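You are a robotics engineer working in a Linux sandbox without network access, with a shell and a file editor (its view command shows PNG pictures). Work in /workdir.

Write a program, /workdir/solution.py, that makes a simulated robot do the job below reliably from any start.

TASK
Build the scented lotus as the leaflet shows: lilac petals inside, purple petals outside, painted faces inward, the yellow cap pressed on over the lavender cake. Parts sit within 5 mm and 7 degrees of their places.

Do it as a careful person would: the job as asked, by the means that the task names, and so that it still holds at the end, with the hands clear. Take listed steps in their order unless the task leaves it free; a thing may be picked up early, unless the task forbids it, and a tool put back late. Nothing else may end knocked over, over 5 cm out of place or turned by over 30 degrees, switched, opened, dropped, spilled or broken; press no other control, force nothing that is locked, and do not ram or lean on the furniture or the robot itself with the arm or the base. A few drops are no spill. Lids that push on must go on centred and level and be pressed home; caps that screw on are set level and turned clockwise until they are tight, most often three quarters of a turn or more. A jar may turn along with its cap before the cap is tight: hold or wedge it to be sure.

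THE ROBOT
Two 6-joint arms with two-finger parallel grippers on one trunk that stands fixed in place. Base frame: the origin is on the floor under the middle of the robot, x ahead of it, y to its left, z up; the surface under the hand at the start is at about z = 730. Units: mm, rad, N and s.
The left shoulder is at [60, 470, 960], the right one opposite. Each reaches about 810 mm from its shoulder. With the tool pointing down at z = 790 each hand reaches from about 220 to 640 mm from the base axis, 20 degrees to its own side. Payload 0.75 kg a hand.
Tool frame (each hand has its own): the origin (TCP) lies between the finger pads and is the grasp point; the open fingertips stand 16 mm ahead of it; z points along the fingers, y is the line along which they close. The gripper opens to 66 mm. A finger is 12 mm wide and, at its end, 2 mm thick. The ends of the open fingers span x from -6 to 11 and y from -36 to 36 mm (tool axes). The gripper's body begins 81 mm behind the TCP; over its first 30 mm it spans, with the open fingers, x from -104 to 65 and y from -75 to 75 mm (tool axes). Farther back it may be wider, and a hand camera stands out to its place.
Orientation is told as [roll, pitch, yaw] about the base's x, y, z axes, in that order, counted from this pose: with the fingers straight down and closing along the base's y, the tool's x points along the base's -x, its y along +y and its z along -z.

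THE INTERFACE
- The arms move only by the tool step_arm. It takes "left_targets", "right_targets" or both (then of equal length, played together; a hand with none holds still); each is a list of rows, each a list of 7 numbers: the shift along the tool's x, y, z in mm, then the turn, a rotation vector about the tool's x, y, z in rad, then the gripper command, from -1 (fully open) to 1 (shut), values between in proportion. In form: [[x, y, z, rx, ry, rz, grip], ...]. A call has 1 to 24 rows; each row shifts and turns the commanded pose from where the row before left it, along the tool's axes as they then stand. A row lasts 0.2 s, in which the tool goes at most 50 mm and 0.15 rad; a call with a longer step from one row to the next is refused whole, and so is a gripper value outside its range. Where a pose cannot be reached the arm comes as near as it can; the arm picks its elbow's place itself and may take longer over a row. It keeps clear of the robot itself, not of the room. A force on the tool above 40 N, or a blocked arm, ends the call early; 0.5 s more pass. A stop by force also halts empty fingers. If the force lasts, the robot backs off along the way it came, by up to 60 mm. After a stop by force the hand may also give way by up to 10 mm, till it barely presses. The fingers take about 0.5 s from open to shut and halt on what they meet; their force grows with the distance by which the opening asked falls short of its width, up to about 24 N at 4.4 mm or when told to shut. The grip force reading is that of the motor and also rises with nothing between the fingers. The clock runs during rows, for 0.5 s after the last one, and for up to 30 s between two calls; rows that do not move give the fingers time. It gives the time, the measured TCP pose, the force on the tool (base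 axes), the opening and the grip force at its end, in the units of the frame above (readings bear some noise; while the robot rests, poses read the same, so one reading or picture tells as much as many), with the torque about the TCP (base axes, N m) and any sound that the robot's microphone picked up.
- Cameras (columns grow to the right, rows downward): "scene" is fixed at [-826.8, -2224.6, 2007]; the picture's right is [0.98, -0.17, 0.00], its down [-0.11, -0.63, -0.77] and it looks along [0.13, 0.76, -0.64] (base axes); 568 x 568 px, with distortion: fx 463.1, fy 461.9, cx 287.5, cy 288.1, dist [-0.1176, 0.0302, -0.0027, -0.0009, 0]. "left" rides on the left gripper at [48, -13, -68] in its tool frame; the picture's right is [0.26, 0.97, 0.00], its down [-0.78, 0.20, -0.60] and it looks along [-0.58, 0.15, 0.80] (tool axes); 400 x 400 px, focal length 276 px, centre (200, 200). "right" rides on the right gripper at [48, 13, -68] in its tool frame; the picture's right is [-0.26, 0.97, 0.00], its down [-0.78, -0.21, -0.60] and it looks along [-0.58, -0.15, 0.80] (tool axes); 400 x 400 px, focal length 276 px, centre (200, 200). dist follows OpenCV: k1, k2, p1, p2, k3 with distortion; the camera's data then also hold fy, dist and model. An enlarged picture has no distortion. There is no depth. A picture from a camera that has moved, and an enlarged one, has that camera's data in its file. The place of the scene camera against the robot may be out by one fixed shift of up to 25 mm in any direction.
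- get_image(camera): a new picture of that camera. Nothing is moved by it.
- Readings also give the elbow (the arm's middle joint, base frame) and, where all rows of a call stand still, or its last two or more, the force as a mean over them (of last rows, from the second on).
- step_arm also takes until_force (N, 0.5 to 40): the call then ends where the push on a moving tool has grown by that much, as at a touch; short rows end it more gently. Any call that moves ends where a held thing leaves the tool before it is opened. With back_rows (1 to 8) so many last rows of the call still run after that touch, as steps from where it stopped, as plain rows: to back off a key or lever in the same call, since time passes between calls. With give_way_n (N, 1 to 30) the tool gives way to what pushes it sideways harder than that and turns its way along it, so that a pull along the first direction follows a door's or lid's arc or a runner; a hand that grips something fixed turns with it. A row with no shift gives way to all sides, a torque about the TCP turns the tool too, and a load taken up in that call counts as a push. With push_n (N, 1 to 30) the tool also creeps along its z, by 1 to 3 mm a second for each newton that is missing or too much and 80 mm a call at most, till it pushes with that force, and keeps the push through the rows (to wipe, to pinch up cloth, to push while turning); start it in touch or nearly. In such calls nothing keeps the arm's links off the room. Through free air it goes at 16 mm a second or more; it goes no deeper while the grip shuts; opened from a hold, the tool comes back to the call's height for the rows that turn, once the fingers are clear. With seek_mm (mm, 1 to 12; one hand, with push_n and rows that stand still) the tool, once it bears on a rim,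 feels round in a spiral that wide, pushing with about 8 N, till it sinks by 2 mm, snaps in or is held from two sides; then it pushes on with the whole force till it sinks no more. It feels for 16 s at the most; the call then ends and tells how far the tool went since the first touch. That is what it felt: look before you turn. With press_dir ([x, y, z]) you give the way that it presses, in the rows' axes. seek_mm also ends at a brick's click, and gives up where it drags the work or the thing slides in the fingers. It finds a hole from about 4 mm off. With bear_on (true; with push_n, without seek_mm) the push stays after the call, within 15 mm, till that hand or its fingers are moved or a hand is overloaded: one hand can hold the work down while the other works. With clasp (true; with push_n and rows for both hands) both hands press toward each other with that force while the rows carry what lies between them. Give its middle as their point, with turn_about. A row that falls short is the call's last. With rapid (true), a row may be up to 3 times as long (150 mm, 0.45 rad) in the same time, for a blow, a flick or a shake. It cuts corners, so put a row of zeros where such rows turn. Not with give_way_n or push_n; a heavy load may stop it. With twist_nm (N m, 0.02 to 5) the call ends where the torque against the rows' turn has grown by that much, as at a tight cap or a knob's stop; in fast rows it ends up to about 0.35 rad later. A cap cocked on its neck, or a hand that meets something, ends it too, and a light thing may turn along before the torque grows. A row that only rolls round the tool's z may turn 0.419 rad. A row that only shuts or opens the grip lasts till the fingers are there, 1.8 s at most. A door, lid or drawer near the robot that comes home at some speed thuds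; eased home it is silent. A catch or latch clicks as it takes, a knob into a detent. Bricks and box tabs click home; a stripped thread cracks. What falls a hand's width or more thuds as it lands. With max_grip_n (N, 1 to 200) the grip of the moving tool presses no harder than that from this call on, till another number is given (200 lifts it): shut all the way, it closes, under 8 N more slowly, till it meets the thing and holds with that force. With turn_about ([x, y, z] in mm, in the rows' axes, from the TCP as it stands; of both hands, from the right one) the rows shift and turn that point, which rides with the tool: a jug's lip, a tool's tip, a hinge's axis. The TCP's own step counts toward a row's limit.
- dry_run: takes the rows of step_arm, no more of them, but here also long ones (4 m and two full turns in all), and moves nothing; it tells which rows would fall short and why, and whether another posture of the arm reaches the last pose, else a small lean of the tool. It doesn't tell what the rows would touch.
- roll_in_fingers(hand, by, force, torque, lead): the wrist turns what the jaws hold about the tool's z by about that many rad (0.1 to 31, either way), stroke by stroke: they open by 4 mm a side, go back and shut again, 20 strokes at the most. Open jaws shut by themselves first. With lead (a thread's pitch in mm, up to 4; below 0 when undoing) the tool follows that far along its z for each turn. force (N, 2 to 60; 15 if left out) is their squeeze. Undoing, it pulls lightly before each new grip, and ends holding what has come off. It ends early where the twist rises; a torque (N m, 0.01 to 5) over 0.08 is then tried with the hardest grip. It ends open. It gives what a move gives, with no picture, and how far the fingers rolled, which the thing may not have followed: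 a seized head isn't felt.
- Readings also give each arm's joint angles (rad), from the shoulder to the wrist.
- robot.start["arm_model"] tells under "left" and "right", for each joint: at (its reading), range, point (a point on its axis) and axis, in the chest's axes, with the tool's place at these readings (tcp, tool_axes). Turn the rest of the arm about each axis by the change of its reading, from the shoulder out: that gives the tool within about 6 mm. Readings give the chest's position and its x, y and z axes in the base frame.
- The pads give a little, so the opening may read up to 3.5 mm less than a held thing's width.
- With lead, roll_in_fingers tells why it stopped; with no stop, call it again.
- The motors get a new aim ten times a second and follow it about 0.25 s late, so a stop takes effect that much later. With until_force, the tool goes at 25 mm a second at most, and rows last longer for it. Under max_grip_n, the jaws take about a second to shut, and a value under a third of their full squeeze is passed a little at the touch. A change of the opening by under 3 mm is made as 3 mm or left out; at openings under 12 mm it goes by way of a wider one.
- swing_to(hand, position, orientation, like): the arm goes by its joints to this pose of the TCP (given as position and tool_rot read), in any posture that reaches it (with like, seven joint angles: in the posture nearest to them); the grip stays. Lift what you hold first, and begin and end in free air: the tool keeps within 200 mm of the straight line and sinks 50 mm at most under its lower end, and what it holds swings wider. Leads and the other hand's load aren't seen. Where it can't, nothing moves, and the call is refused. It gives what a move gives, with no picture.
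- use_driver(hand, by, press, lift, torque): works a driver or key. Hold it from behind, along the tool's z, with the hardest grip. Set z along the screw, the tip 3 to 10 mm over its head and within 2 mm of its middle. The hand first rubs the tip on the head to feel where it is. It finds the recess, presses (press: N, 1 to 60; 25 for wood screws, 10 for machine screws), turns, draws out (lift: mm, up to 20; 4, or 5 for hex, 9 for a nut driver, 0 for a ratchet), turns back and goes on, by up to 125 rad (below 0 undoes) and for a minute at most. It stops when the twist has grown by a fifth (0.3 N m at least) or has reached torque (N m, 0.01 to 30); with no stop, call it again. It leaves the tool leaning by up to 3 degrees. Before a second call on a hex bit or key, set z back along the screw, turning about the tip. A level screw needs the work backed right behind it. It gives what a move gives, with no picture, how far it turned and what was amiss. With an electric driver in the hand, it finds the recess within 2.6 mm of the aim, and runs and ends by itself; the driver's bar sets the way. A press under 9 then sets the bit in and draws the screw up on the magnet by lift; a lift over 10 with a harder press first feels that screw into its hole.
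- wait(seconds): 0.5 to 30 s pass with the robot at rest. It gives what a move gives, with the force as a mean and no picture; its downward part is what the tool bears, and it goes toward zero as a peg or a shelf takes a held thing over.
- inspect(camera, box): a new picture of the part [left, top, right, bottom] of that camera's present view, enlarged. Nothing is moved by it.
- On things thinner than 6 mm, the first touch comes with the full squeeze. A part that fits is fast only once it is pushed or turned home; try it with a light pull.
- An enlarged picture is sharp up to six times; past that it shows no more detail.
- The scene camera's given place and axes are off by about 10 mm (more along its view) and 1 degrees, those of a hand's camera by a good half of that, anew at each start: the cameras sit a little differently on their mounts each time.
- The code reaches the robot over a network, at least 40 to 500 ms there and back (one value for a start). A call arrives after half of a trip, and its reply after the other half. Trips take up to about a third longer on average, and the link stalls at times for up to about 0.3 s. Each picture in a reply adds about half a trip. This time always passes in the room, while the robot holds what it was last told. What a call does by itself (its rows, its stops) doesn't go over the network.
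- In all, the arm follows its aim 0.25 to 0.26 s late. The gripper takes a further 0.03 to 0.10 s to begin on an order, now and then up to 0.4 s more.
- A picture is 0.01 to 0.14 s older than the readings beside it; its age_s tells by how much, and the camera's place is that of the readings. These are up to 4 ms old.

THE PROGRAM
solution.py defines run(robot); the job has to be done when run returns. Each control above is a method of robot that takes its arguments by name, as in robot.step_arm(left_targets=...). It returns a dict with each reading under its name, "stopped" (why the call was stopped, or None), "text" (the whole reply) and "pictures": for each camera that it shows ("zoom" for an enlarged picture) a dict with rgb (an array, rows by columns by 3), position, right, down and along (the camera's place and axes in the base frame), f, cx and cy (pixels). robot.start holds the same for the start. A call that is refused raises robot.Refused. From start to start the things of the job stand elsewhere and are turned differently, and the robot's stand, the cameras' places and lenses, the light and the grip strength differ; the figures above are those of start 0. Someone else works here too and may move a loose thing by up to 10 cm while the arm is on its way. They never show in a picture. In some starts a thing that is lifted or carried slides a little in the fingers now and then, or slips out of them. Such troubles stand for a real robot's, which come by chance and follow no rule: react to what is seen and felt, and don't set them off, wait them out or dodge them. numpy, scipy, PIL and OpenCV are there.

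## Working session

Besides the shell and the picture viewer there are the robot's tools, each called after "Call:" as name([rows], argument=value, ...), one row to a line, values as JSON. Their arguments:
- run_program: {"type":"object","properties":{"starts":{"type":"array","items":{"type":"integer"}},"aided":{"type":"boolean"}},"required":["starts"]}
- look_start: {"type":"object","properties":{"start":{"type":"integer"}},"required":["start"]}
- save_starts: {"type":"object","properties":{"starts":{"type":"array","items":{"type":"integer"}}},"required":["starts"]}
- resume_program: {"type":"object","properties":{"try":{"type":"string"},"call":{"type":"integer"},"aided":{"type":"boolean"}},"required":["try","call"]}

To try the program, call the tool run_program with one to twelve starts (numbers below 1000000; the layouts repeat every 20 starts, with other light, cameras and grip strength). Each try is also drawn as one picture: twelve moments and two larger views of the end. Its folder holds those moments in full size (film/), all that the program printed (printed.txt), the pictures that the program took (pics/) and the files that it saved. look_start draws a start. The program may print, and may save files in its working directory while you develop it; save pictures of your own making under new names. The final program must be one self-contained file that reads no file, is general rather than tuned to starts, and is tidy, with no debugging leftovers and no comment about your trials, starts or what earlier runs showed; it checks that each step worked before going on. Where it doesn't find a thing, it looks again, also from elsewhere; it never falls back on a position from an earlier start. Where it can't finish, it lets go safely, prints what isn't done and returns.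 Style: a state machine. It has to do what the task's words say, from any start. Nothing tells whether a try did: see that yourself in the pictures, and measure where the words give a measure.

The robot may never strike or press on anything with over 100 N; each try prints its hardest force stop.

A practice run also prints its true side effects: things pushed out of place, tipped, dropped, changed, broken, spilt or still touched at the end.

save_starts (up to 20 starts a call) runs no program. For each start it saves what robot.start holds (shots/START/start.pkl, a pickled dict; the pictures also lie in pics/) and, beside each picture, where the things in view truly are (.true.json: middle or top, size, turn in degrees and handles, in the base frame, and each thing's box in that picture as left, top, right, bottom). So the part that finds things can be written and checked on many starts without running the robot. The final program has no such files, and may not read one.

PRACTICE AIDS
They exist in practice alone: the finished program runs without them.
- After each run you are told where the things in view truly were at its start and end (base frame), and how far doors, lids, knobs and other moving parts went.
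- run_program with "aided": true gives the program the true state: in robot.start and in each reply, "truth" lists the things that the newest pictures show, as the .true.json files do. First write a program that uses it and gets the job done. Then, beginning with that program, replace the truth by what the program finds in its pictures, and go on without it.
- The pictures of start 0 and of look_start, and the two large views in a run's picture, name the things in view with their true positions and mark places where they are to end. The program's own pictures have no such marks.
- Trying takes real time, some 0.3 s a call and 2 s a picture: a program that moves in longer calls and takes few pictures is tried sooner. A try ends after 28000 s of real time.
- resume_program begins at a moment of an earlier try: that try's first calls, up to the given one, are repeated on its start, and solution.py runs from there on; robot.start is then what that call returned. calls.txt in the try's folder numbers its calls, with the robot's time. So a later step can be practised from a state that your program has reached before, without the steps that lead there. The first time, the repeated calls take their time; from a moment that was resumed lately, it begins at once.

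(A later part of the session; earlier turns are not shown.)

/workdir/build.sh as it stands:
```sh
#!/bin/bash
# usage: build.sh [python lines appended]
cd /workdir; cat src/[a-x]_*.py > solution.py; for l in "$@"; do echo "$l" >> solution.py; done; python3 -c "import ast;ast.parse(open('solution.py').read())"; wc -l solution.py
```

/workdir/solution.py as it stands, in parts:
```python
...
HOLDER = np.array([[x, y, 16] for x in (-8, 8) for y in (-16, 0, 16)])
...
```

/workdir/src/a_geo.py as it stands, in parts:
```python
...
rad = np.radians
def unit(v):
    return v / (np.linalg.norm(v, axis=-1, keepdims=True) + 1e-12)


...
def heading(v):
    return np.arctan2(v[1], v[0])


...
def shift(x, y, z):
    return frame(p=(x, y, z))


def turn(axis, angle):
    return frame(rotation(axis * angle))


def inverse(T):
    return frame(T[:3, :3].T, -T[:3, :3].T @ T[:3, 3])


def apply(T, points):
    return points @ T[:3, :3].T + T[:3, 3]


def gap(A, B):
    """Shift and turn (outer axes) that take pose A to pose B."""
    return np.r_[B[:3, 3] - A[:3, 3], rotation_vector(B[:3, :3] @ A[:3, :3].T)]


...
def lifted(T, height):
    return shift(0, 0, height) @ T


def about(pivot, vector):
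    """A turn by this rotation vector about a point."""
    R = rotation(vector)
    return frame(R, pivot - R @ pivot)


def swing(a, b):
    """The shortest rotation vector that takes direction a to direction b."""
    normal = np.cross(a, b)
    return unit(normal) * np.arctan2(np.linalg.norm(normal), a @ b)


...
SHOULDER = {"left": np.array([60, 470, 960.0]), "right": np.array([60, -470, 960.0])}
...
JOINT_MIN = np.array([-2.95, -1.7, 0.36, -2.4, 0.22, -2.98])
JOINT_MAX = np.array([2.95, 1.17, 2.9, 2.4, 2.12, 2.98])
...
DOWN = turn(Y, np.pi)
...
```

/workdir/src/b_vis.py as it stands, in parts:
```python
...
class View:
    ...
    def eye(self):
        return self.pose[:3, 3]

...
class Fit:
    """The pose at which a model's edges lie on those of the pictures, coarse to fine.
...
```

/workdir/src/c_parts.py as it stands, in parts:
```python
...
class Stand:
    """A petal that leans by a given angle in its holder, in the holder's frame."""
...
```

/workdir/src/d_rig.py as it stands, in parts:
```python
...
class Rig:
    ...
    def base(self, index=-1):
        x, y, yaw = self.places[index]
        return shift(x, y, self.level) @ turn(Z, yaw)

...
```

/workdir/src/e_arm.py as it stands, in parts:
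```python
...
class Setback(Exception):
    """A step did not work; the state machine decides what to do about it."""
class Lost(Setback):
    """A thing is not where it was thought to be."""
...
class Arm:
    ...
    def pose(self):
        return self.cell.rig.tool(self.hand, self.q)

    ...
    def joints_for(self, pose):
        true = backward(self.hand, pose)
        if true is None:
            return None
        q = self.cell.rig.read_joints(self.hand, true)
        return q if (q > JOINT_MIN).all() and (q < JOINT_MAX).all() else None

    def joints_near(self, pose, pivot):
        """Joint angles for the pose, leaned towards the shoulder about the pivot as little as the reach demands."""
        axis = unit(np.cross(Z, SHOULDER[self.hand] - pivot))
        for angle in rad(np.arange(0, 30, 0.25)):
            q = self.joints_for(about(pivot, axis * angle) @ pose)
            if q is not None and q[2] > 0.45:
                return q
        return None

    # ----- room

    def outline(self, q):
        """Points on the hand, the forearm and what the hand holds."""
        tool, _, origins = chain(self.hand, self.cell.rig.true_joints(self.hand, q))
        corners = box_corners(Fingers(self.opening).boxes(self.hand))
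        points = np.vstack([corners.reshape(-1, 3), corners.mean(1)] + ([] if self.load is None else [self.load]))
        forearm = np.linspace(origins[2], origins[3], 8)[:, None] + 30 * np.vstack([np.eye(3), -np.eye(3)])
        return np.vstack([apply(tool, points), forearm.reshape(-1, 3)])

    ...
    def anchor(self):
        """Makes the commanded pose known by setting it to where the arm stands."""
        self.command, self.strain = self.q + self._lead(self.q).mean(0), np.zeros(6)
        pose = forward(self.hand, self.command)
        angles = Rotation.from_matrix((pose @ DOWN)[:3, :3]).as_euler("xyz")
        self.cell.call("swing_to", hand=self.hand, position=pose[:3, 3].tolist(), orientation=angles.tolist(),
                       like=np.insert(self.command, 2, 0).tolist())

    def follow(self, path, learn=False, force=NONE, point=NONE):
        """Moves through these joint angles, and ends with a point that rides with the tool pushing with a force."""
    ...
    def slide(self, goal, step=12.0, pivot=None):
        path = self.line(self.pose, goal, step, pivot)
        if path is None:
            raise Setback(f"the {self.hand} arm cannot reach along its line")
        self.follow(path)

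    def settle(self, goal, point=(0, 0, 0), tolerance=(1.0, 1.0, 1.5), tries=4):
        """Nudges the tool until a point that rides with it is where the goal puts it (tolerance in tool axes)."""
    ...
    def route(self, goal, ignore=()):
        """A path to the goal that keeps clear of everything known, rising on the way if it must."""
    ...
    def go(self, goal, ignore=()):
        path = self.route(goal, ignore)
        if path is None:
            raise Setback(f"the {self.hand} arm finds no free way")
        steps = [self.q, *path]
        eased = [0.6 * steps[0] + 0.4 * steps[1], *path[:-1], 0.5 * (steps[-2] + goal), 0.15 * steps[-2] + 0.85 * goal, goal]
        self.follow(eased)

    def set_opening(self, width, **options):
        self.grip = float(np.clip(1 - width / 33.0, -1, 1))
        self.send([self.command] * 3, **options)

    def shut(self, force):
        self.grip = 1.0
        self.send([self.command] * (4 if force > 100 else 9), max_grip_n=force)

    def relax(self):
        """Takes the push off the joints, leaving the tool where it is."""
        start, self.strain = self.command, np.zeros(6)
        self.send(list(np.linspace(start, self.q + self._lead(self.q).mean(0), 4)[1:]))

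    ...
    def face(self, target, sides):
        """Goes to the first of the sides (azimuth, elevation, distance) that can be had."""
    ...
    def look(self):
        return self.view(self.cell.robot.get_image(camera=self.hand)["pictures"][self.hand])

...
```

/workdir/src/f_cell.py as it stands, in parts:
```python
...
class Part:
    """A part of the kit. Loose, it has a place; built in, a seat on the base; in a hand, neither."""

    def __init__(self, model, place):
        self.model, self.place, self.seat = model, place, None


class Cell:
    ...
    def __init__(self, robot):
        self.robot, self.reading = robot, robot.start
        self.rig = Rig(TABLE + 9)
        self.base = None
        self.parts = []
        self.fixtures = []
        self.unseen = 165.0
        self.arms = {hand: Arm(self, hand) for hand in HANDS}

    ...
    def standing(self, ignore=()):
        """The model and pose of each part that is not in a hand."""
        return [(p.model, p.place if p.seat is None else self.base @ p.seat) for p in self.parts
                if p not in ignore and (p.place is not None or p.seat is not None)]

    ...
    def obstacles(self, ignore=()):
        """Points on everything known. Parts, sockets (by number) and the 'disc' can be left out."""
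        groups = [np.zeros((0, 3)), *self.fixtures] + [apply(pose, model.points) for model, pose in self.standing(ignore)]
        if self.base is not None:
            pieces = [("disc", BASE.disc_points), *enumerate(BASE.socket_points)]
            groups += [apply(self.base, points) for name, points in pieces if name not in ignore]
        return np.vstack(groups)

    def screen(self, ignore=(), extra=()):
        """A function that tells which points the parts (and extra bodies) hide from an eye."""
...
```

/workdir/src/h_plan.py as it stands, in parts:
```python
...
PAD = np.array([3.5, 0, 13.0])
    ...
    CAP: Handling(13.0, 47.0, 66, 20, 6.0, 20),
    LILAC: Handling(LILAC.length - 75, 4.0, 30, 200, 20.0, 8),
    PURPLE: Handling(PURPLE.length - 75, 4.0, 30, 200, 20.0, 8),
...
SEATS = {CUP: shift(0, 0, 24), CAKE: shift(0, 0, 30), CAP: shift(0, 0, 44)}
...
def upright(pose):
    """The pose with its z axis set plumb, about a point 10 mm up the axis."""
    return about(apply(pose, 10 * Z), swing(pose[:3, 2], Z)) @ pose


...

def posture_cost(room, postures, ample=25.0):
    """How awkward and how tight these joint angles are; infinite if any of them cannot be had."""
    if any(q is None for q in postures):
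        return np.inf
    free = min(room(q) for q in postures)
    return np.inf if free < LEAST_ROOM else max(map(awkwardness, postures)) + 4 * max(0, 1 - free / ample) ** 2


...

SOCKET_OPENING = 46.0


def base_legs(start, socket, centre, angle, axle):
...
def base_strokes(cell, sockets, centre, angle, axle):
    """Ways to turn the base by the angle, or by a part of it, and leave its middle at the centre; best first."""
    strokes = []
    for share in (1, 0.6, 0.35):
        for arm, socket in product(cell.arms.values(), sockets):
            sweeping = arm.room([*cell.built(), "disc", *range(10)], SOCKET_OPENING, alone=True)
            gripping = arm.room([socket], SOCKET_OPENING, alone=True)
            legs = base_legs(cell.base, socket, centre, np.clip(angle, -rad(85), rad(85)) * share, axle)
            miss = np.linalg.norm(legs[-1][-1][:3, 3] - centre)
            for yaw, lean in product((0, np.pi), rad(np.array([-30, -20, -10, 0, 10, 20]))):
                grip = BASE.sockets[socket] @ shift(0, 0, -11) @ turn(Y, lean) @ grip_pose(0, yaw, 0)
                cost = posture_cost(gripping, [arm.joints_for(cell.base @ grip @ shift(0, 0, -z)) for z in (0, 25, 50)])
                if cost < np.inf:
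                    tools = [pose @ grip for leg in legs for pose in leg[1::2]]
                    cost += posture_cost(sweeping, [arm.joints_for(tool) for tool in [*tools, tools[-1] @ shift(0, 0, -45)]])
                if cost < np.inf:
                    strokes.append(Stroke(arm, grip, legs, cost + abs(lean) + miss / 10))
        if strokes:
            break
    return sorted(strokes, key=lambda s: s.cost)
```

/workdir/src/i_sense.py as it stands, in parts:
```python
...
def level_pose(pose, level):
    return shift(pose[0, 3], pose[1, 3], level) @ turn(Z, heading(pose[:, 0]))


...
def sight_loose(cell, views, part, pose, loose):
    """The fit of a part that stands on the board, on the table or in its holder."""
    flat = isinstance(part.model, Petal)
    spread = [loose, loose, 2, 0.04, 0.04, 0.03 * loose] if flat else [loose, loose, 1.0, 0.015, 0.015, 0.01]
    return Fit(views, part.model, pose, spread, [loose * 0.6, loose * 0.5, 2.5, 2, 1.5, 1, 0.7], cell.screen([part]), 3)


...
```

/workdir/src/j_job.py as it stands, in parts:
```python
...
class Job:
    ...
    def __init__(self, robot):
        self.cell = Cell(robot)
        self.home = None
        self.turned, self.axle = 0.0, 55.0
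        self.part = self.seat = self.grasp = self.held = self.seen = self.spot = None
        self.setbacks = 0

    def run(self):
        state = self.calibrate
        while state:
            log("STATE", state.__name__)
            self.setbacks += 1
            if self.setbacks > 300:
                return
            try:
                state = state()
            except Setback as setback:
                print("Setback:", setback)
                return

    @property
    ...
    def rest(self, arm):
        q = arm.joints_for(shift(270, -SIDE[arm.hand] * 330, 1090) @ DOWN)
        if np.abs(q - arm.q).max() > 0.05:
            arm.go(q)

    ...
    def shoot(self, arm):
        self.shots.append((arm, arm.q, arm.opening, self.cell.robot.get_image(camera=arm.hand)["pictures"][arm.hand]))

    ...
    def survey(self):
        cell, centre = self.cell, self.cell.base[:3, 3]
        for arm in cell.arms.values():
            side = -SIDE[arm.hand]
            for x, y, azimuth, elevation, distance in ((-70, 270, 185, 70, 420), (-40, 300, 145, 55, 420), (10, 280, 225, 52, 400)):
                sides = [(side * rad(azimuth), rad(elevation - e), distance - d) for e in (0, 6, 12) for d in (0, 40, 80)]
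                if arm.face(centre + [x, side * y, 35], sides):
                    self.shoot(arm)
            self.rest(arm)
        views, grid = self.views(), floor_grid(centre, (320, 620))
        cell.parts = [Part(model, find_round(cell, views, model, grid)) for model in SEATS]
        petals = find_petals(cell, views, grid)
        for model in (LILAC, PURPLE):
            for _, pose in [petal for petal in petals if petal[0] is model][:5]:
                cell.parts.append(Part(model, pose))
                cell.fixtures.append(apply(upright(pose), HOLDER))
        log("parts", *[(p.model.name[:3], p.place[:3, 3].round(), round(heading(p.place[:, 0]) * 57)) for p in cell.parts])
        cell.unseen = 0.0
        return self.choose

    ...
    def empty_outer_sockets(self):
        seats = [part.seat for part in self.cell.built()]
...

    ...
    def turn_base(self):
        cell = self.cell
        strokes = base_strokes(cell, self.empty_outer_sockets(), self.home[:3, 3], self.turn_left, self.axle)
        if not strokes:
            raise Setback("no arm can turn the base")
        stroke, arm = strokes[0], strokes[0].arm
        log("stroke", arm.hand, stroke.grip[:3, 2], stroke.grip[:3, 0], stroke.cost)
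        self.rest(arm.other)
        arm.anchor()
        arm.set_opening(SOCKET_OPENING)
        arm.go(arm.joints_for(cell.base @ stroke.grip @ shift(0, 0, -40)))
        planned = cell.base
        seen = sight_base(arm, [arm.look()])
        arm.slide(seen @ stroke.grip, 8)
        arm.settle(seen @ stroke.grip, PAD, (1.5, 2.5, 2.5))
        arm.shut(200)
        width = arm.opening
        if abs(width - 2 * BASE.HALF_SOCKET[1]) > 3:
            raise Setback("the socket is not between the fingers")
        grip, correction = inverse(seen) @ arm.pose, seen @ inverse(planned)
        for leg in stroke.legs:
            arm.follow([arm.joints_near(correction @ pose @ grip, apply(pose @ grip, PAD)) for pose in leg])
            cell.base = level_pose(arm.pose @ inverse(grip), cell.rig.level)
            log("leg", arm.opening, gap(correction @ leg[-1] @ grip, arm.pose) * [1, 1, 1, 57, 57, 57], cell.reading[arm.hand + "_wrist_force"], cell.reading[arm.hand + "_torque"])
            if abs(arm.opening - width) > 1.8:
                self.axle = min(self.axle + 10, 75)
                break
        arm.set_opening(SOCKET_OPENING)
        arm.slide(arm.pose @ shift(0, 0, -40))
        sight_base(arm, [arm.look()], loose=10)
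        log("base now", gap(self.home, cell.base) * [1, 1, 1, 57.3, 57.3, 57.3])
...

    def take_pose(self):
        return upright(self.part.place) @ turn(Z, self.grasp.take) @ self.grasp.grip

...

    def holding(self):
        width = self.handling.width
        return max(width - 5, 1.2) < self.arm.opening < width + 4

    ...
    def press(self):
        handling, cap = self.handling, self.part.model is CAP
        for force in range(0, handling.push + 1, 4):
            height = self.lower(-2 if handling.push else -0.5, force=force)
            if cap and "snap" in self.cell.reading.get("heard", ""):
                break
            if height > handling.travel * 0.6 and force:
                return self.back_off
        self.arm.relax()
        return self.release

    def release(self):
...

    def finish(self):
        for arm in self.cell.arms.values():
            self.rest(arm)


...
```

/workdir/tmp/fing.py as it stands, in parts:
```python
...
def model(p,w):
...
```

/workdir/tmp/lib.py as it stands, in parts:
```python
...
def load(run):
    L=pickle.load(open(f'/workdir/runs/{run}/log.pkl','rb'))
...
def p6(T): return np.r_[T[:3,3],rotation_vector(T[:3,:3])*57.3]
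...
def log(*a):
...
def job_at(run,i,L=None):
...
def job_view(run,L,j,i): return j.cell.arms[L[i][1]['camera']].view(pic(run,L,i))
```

View /workdir/tmp/m.png

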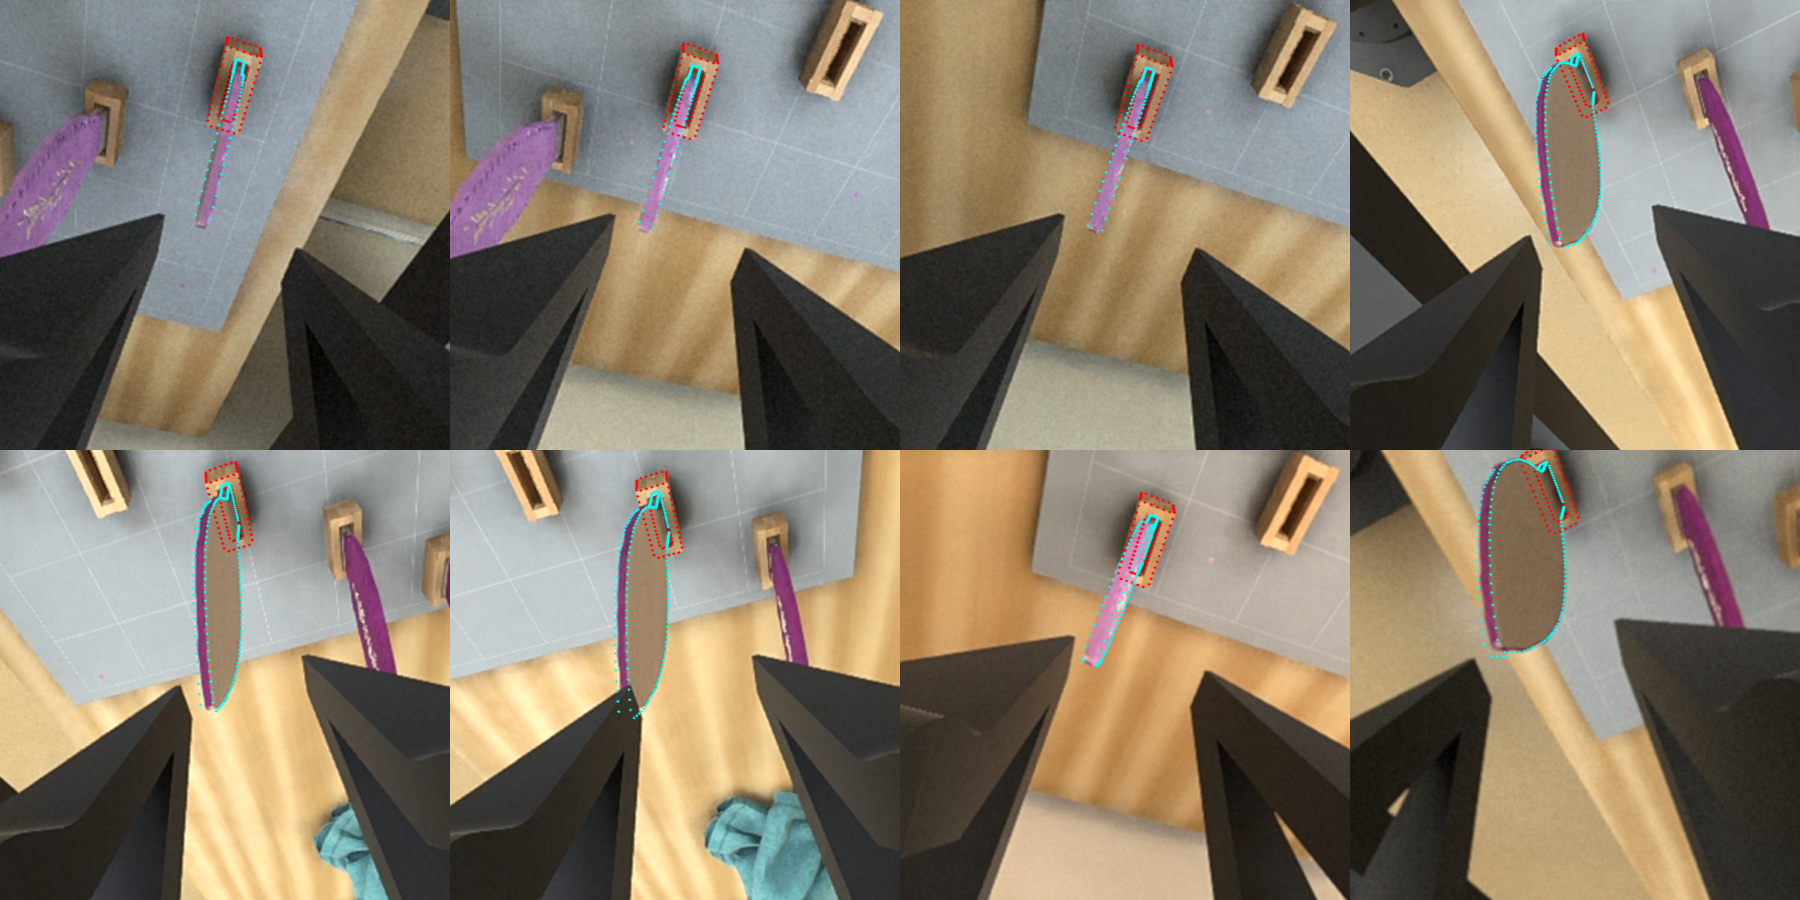

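```bash
cd /workdir && python3 - <<'E'
def sub(f,a,b,n=1):
    s=open(f).read(); assert a in s,(f,a); open(f,'w').write(s.replace(a,b) if n==0 else s.replace(a,b,n))
# cell
sub('src/f_cell.py','''    """A part of the kit. Loose, it has a place; built in, a seat on the base; in a hand, neither."""

    def __init__(self, model, place):
        self.model, self.place, self.seat = model, place, None
''','''    """A part of the kit. Loose, it has a place (a petal also its holder); built in, a seat on the base."""

    def __init__(self, model, place, holder=None):
        self.model, self.place, self.holder, self.seat = model, place, holder, None
''')
sub('src/f_cell.py',"        self.fixtures = []\n","        self.holders = []\n        self.fixtures = []\n")
sub('src/f_cell.py',"for model, pose in self.standing(ignore)]\n        if self.base","for model, pose in self.standing(ignore)]\n        groups += [apply(pose, HOLDER.points) for pose in self.holders]\n        if self.base")
# sense
sub('src/i_sense.py','''    """The fit of a part that stands on the board, on the table or in its holder."""
    flat = isinstance(part.model, Petal)
    spread = [loose, loose, 2, 0.04, 0.04, 0.03 * loose] if flat else [loose, loose, 1.0, 0.015, 0.015, 0.01]
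    return Fit(views, part.model, pose, spread, [loose * 0.6, loose * 0.5, 2.5, 2, 1.5, 1, 0.7], cell.screen([part]), 3)
''','''    """The fit of a round part that stands on the board or on the table."""
    spread = [loose, loose, 1.0, 0.015, 0.015, 0.01]
    return Fit(views, part.model, pose, spread, [loose * 0.6, loose * 0.5, 2.5, 2, 1.5, 1, 0.7], cell.screen([part]), 3)


def sight_stand(cell, views, part):
    """The best fit of a petal together with its holder, and the petal's seat in it."""
    holder, hidden = cell.holders[part.holder], cell.screen([part])
    back = turn(Z, np.pi * (holder[:3, 0] @ part.place[:3, 0] < 0))
    options = [(Fit(views, stand, holder @ back @ shift(x, y, 0), [6, 6, 2, 0.012, 0.012, 0.08], [3, 2, 1.5, 1], hidden, 3), stand.seat)
               for stand in (Stand(part.model, lean) for lean in (-0.1, -0.05, 0, 0.05, 0.1))
               for x, y in product((0, -7, 7, -14, 14), (0, -9, 9))]
    return max(options, key=lambda option: option[0].match)
''')
# plan
sub('src/h_plan.py',"4.0, 30, 200","4.0, 34, 200",0)
sub('src/h_plan.py','''def posture_cost(room, postures, ample=25.0):
    """How awkward and how tight these joint angles are; infinite if any of them cannot be had."""
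    if any(q is None for q in postures):''','''def posture_cost(room, postures, ample=25.0, margin=0.0):
    """How awkward and how tight these joint angles are; infinite if any of them cannot be had."""
    if any(q is None or np.minimum(q - JOINT_MIN, JOINT_MAX - q).min() < margin for q in postures):''')
sub('src/h_plan.py',"for z in (0, 25, 50)])","for z in (0, 25, 50)], margin=0.06)")
sub('src/h_plan.py',"tools[-1] @ shift(0, 0, -45)]])","tools[-1] @ shift(0, 0, -45)]], margin=0.06)")
# job
f='src/j_job.py'
sub(f,'''            self.setbacks += 1
            if self.setbacks > 300:
                return
            try:
                state = state()
            except Setback as setback:
                print("Setback:", setback)
                return
''','''            self.steps += 1
            if self.steps > 400:
                return
            try:
                state = state()
            except Setback as setback:
                print("Setback:", str(setback)[:110], log("SETBACK", setback))
                self.setbacks += 1
                self.setback, state = setback, self.recover if self.setbacks < 6 else None
''')
sub(f,"        self.setbacks = 0\n","        self.setbacks = self.steps = 0\n        self.active = None\n")
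sub(f,'''                cell.parts.append(Part(model, pose))
                cell.fixtures.append(apply(upright(pose), HOLDER))
''','''                cell.parts.append(Part(model, pose, len(cell.holders)))
                cell.holders.append(level_pose(pose, cell.rig.level))
''')
sub(f,"        self.rest(arm.other)\n        arm.anchor()\n        arm.set_opening(SOCKET","        self.rest(arm.other)\n        self.active = arm\n        arm.anchor()\n        arm.set_opening(SOCKET")
sub(f,'''            arm.follow([arm.joints_near(correction @ pose @ grip, apply(pose @ grip, PAD)) for pose in leg])
''','''            way = (leg[-1] @ grip)[:3, 3] - (leg[-2] @ grip)[:3, 3]
            drag = BASE_DRAG * unit(way) * min(1, np.linalg.norm(way)) * (leg is stroke.legs[0] or leg is stroke.legs[-1])
            arm.follow([arm.joints_near(correction @ pose @ grip, apply(pose @ grip, PAD)) for pose in leg], force=drag, point=PAD)
''')
sub(f,"        arm.set_opening(SOCKET_OPENING)\n        arm.slide(arm.pose @ shift(0, 0, -40))","        arm.relax()\n        arm.set_opening(SOCKET_OPENING)\n        arm.slide(arm.pose @ shift(0, 0, -40), pivot=PAD)")
sub('src/h_plan.py',"SOCKET_OPENING = 46.0\n","SOCKET_OPENING = 46.0\nBASE_DRAG = 5.5\n")
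s=open(f).read()
a=s.index("    def take_pose(self):"); b=s.index("    def holding(self):")
s=s[:a]+'''    def take_poses(self):
        """The tool's pose just clear of the part and its pose on the part."""
        arm, part = self.arm, self.part
        tool = upright(part.place) @ turn(Z, self.grasp.take) @ self.grasp.grip
        if part.model in SEATS:
            return tool @ shift(0, 0, -45), tool
        foot = apply(part.place, 10 * Z)
        tool = arm.nearest(about(foot, 0.4 * swing(Z, part.place[:3, 2])) @ tool, foot)
        over_tip = apply(part.place, (part.model.length + 20) * Z)
        return arm.nearest(shift(*over_tip - apply(tool, PAD)) @ tool, over_tip), tool

    def approach(self):
        arm, part, cell = self.arm, self.part, self.cell
        self.active = arm
        arm.anchor()
        arm.set_opening(self.handling.opening)
        above = self.take_poses()[0]
        arm.go(arm.joints_for(above))
        if part.model in SEATS:
            fit, seat = sight_loose(cell, [arm.look()], part, part.place, 5), np.eye(4)
        else:
            fit, seat = sight_stand(cell, [arm.look()], part)
        log("loose", fit.match, fit.count, gap(part.place, fit.pose @ seat) * [1, 1, 1, 57, 57, 57])
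        if fit.match < 0.6:
            raise Lost(f"the {part.model.name} is not where it was")
        part.place = fit.pose @ seat
        if part.holder is not None:
            cell.holders[part.holder] = level_pose(fit.pose, cell.rig.level)
        return self.take

    def take(self):
        arm, part, handling = self.arm, self.part, self.handling
        foot = apply(inverse(self.grasp.grip), 10 * Z)
        above, goal = self.take_poses()
        if np.linalg.norm(apply(above, PAD) - apply(arm.pose, PAD)) > 3:
            arm.slide(above, 8, PAD)
        arm.slide(goal, 10, PAD)
        arm.settle(goal, PAD, (1.5, 1.5, 1.0) if part.model in SEATS else (2, 2, 2))
        arm.shut(handling.squeeze)
        log("grip", arm.opening, self.cell.reading[arm.hand + "_grasp_force"])
        if not self.holding():
            raise Setback(f"the {part.model.name} is not between the fingers")
        self.held = inverse(self.grasp.grip) if part.model not in SEATS else inverse(arm.pose) @ part.place @ turn(Z, self.grasp.take)
        self.held[1, 3] = 0
        arm.load, part.place = apply(self.held, part.model.points), None
        arm.slide(lifted(arm.pose, 32), 5, foot)
        return self.set_down if self.spot is not None else self.carry

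'''+s[b:]
s=s.replace('''    def finish(self):''','''    def recover(self):
        arm, cell = self.active, self.cell
        if arm.load is not None and self.holding() and not isinstance(self.setback, Lost):
            arm.slide(lifted(arm.pose, 25), 8, PAD)
            return self.carry
        if arm.load is None and not isinstance(self.setback, Lost):
            arm.set_opening(arm.opening + 10)
            arm.slide(arm.pose @ shift(0, 0, -70), 10, PAD)
            return self.choose
        where = apply(arm.pose, PAD) * [1, 1, 0] + cell.rig.level * Z
        log("LOST at", where, arm.opening, arm.pose[:3, 3])
        arm.look()
        if not self.holding():
            arm.load = None
            arm.set_opening(66)
        arm.slide(lifted(arm.pose, 40), 10, PAD)
        towards = heading(SHOULDER[arm.hand] - where)
        for aside, elevation, distance in ((0, 75, 330), (45, 60, 340), (-40, 60, 340)):
            sides = [(towards + rad(aside * f), rad(elevation - e), distance + 4 * e) for f in (1, 0.7, 0.4) for e in (0, 8, 14)]
            if arm.face(where, sides):
                self.shoot(arm)
        return None

    def finish(self):''')
open(f,'w').write(s)
sub('src/e_arm.py','''    # ----- room
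''','''    def nearest(self, pose, pivot):
        q = self.joints_near(pose, pivot)
        if q is None:
            raise Setback(f"the {self.hand} arm cannot reach its goal")
        return self.cell.rig.tool(self.hand, q)

    # ----- room
''')
sub('src/e_arm.py','''        path = self.route(goal, ignore)
        if path is None:''','''        path = None if goal is None else self.route(goal, ignore)
        if path is None:''')
E
./build.sh; python3 - <<'E'
exec(open('/workdir/tmp/lib.py').read())
VERB=True
run='018_start5'; L=load(run); j=job_at(run,416,L); c=j.cell; c.holders=[]
for s in base_strokes(c,j.empty_outer_sockets(),j.home[:3,3],j.turn_left,j.axle)[:3]: print(s.arm.hand,s.cost,p6(s.legs[-1][-1]))
for run,n in (('018_start0',261),('018_start0',404),('018_start6',266)):
    L=load(run); j=job_at(run,n,L); c=j.cell; c.holders=[level_pose(j.part.place,c.rig.level)]; j.part.holder=0
    f,seat=sight_stand(c,[job_view(run,L,j,n)],j.part); j.part.place=f.pose@seat
    for T in j.take_poses(): print(f.match,p6(T@DOWN),j.arm.joints_for(T))
E
```

```text
1856 solution.py
right 3.92186446033907 [462.49  74.54 741.27   0.     0.   -29.51]
0.8149427312664299 [566.92 401.4  910.39   6.37  -3.    88.98] [ 0.16  0.64  1.11 -0.07  1.48  1.76]
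0.8149427312664299 [555.04 401.39 816.01   6.37  -3.    88.98] [ 0.16  0.71  1.31 -0.08  1.21  1.8 ]
0.829390413437446 [ 458.47 -309.26  940.2    -7.62  -11.14  -91.88] [ 0.49  0.34  1.53 -0.23  1.35  2.16]
0.829390413437446 [ 473.65 -308.82  846.12   -7.62  -11.14  -91.88] [ 0.47  0.51  1.59 -0.25  1.12  2.2 ]
0.7939344431767482 [654.43 403.17 911.98  -0.22  -8.29  89.67] [ 0.16  1.    0.45 -0.14  1.59  1.69]
0.7939344431767482 [643.74 403.05 817.74   6.49  -2.93  89.32] [ 0.16  1.16  0.45 -0.14  1.56  1.69]
```

```bash
cd /workdir && sed -i 's/if q is not None and q\[2\] > 0.45:/if q is not None and q[2] > 0.45 and (JOINT_MAX - q).min() > 0.01:/' src/e_arm.py && ./build.sh
```

```text
1856 solution.py
```

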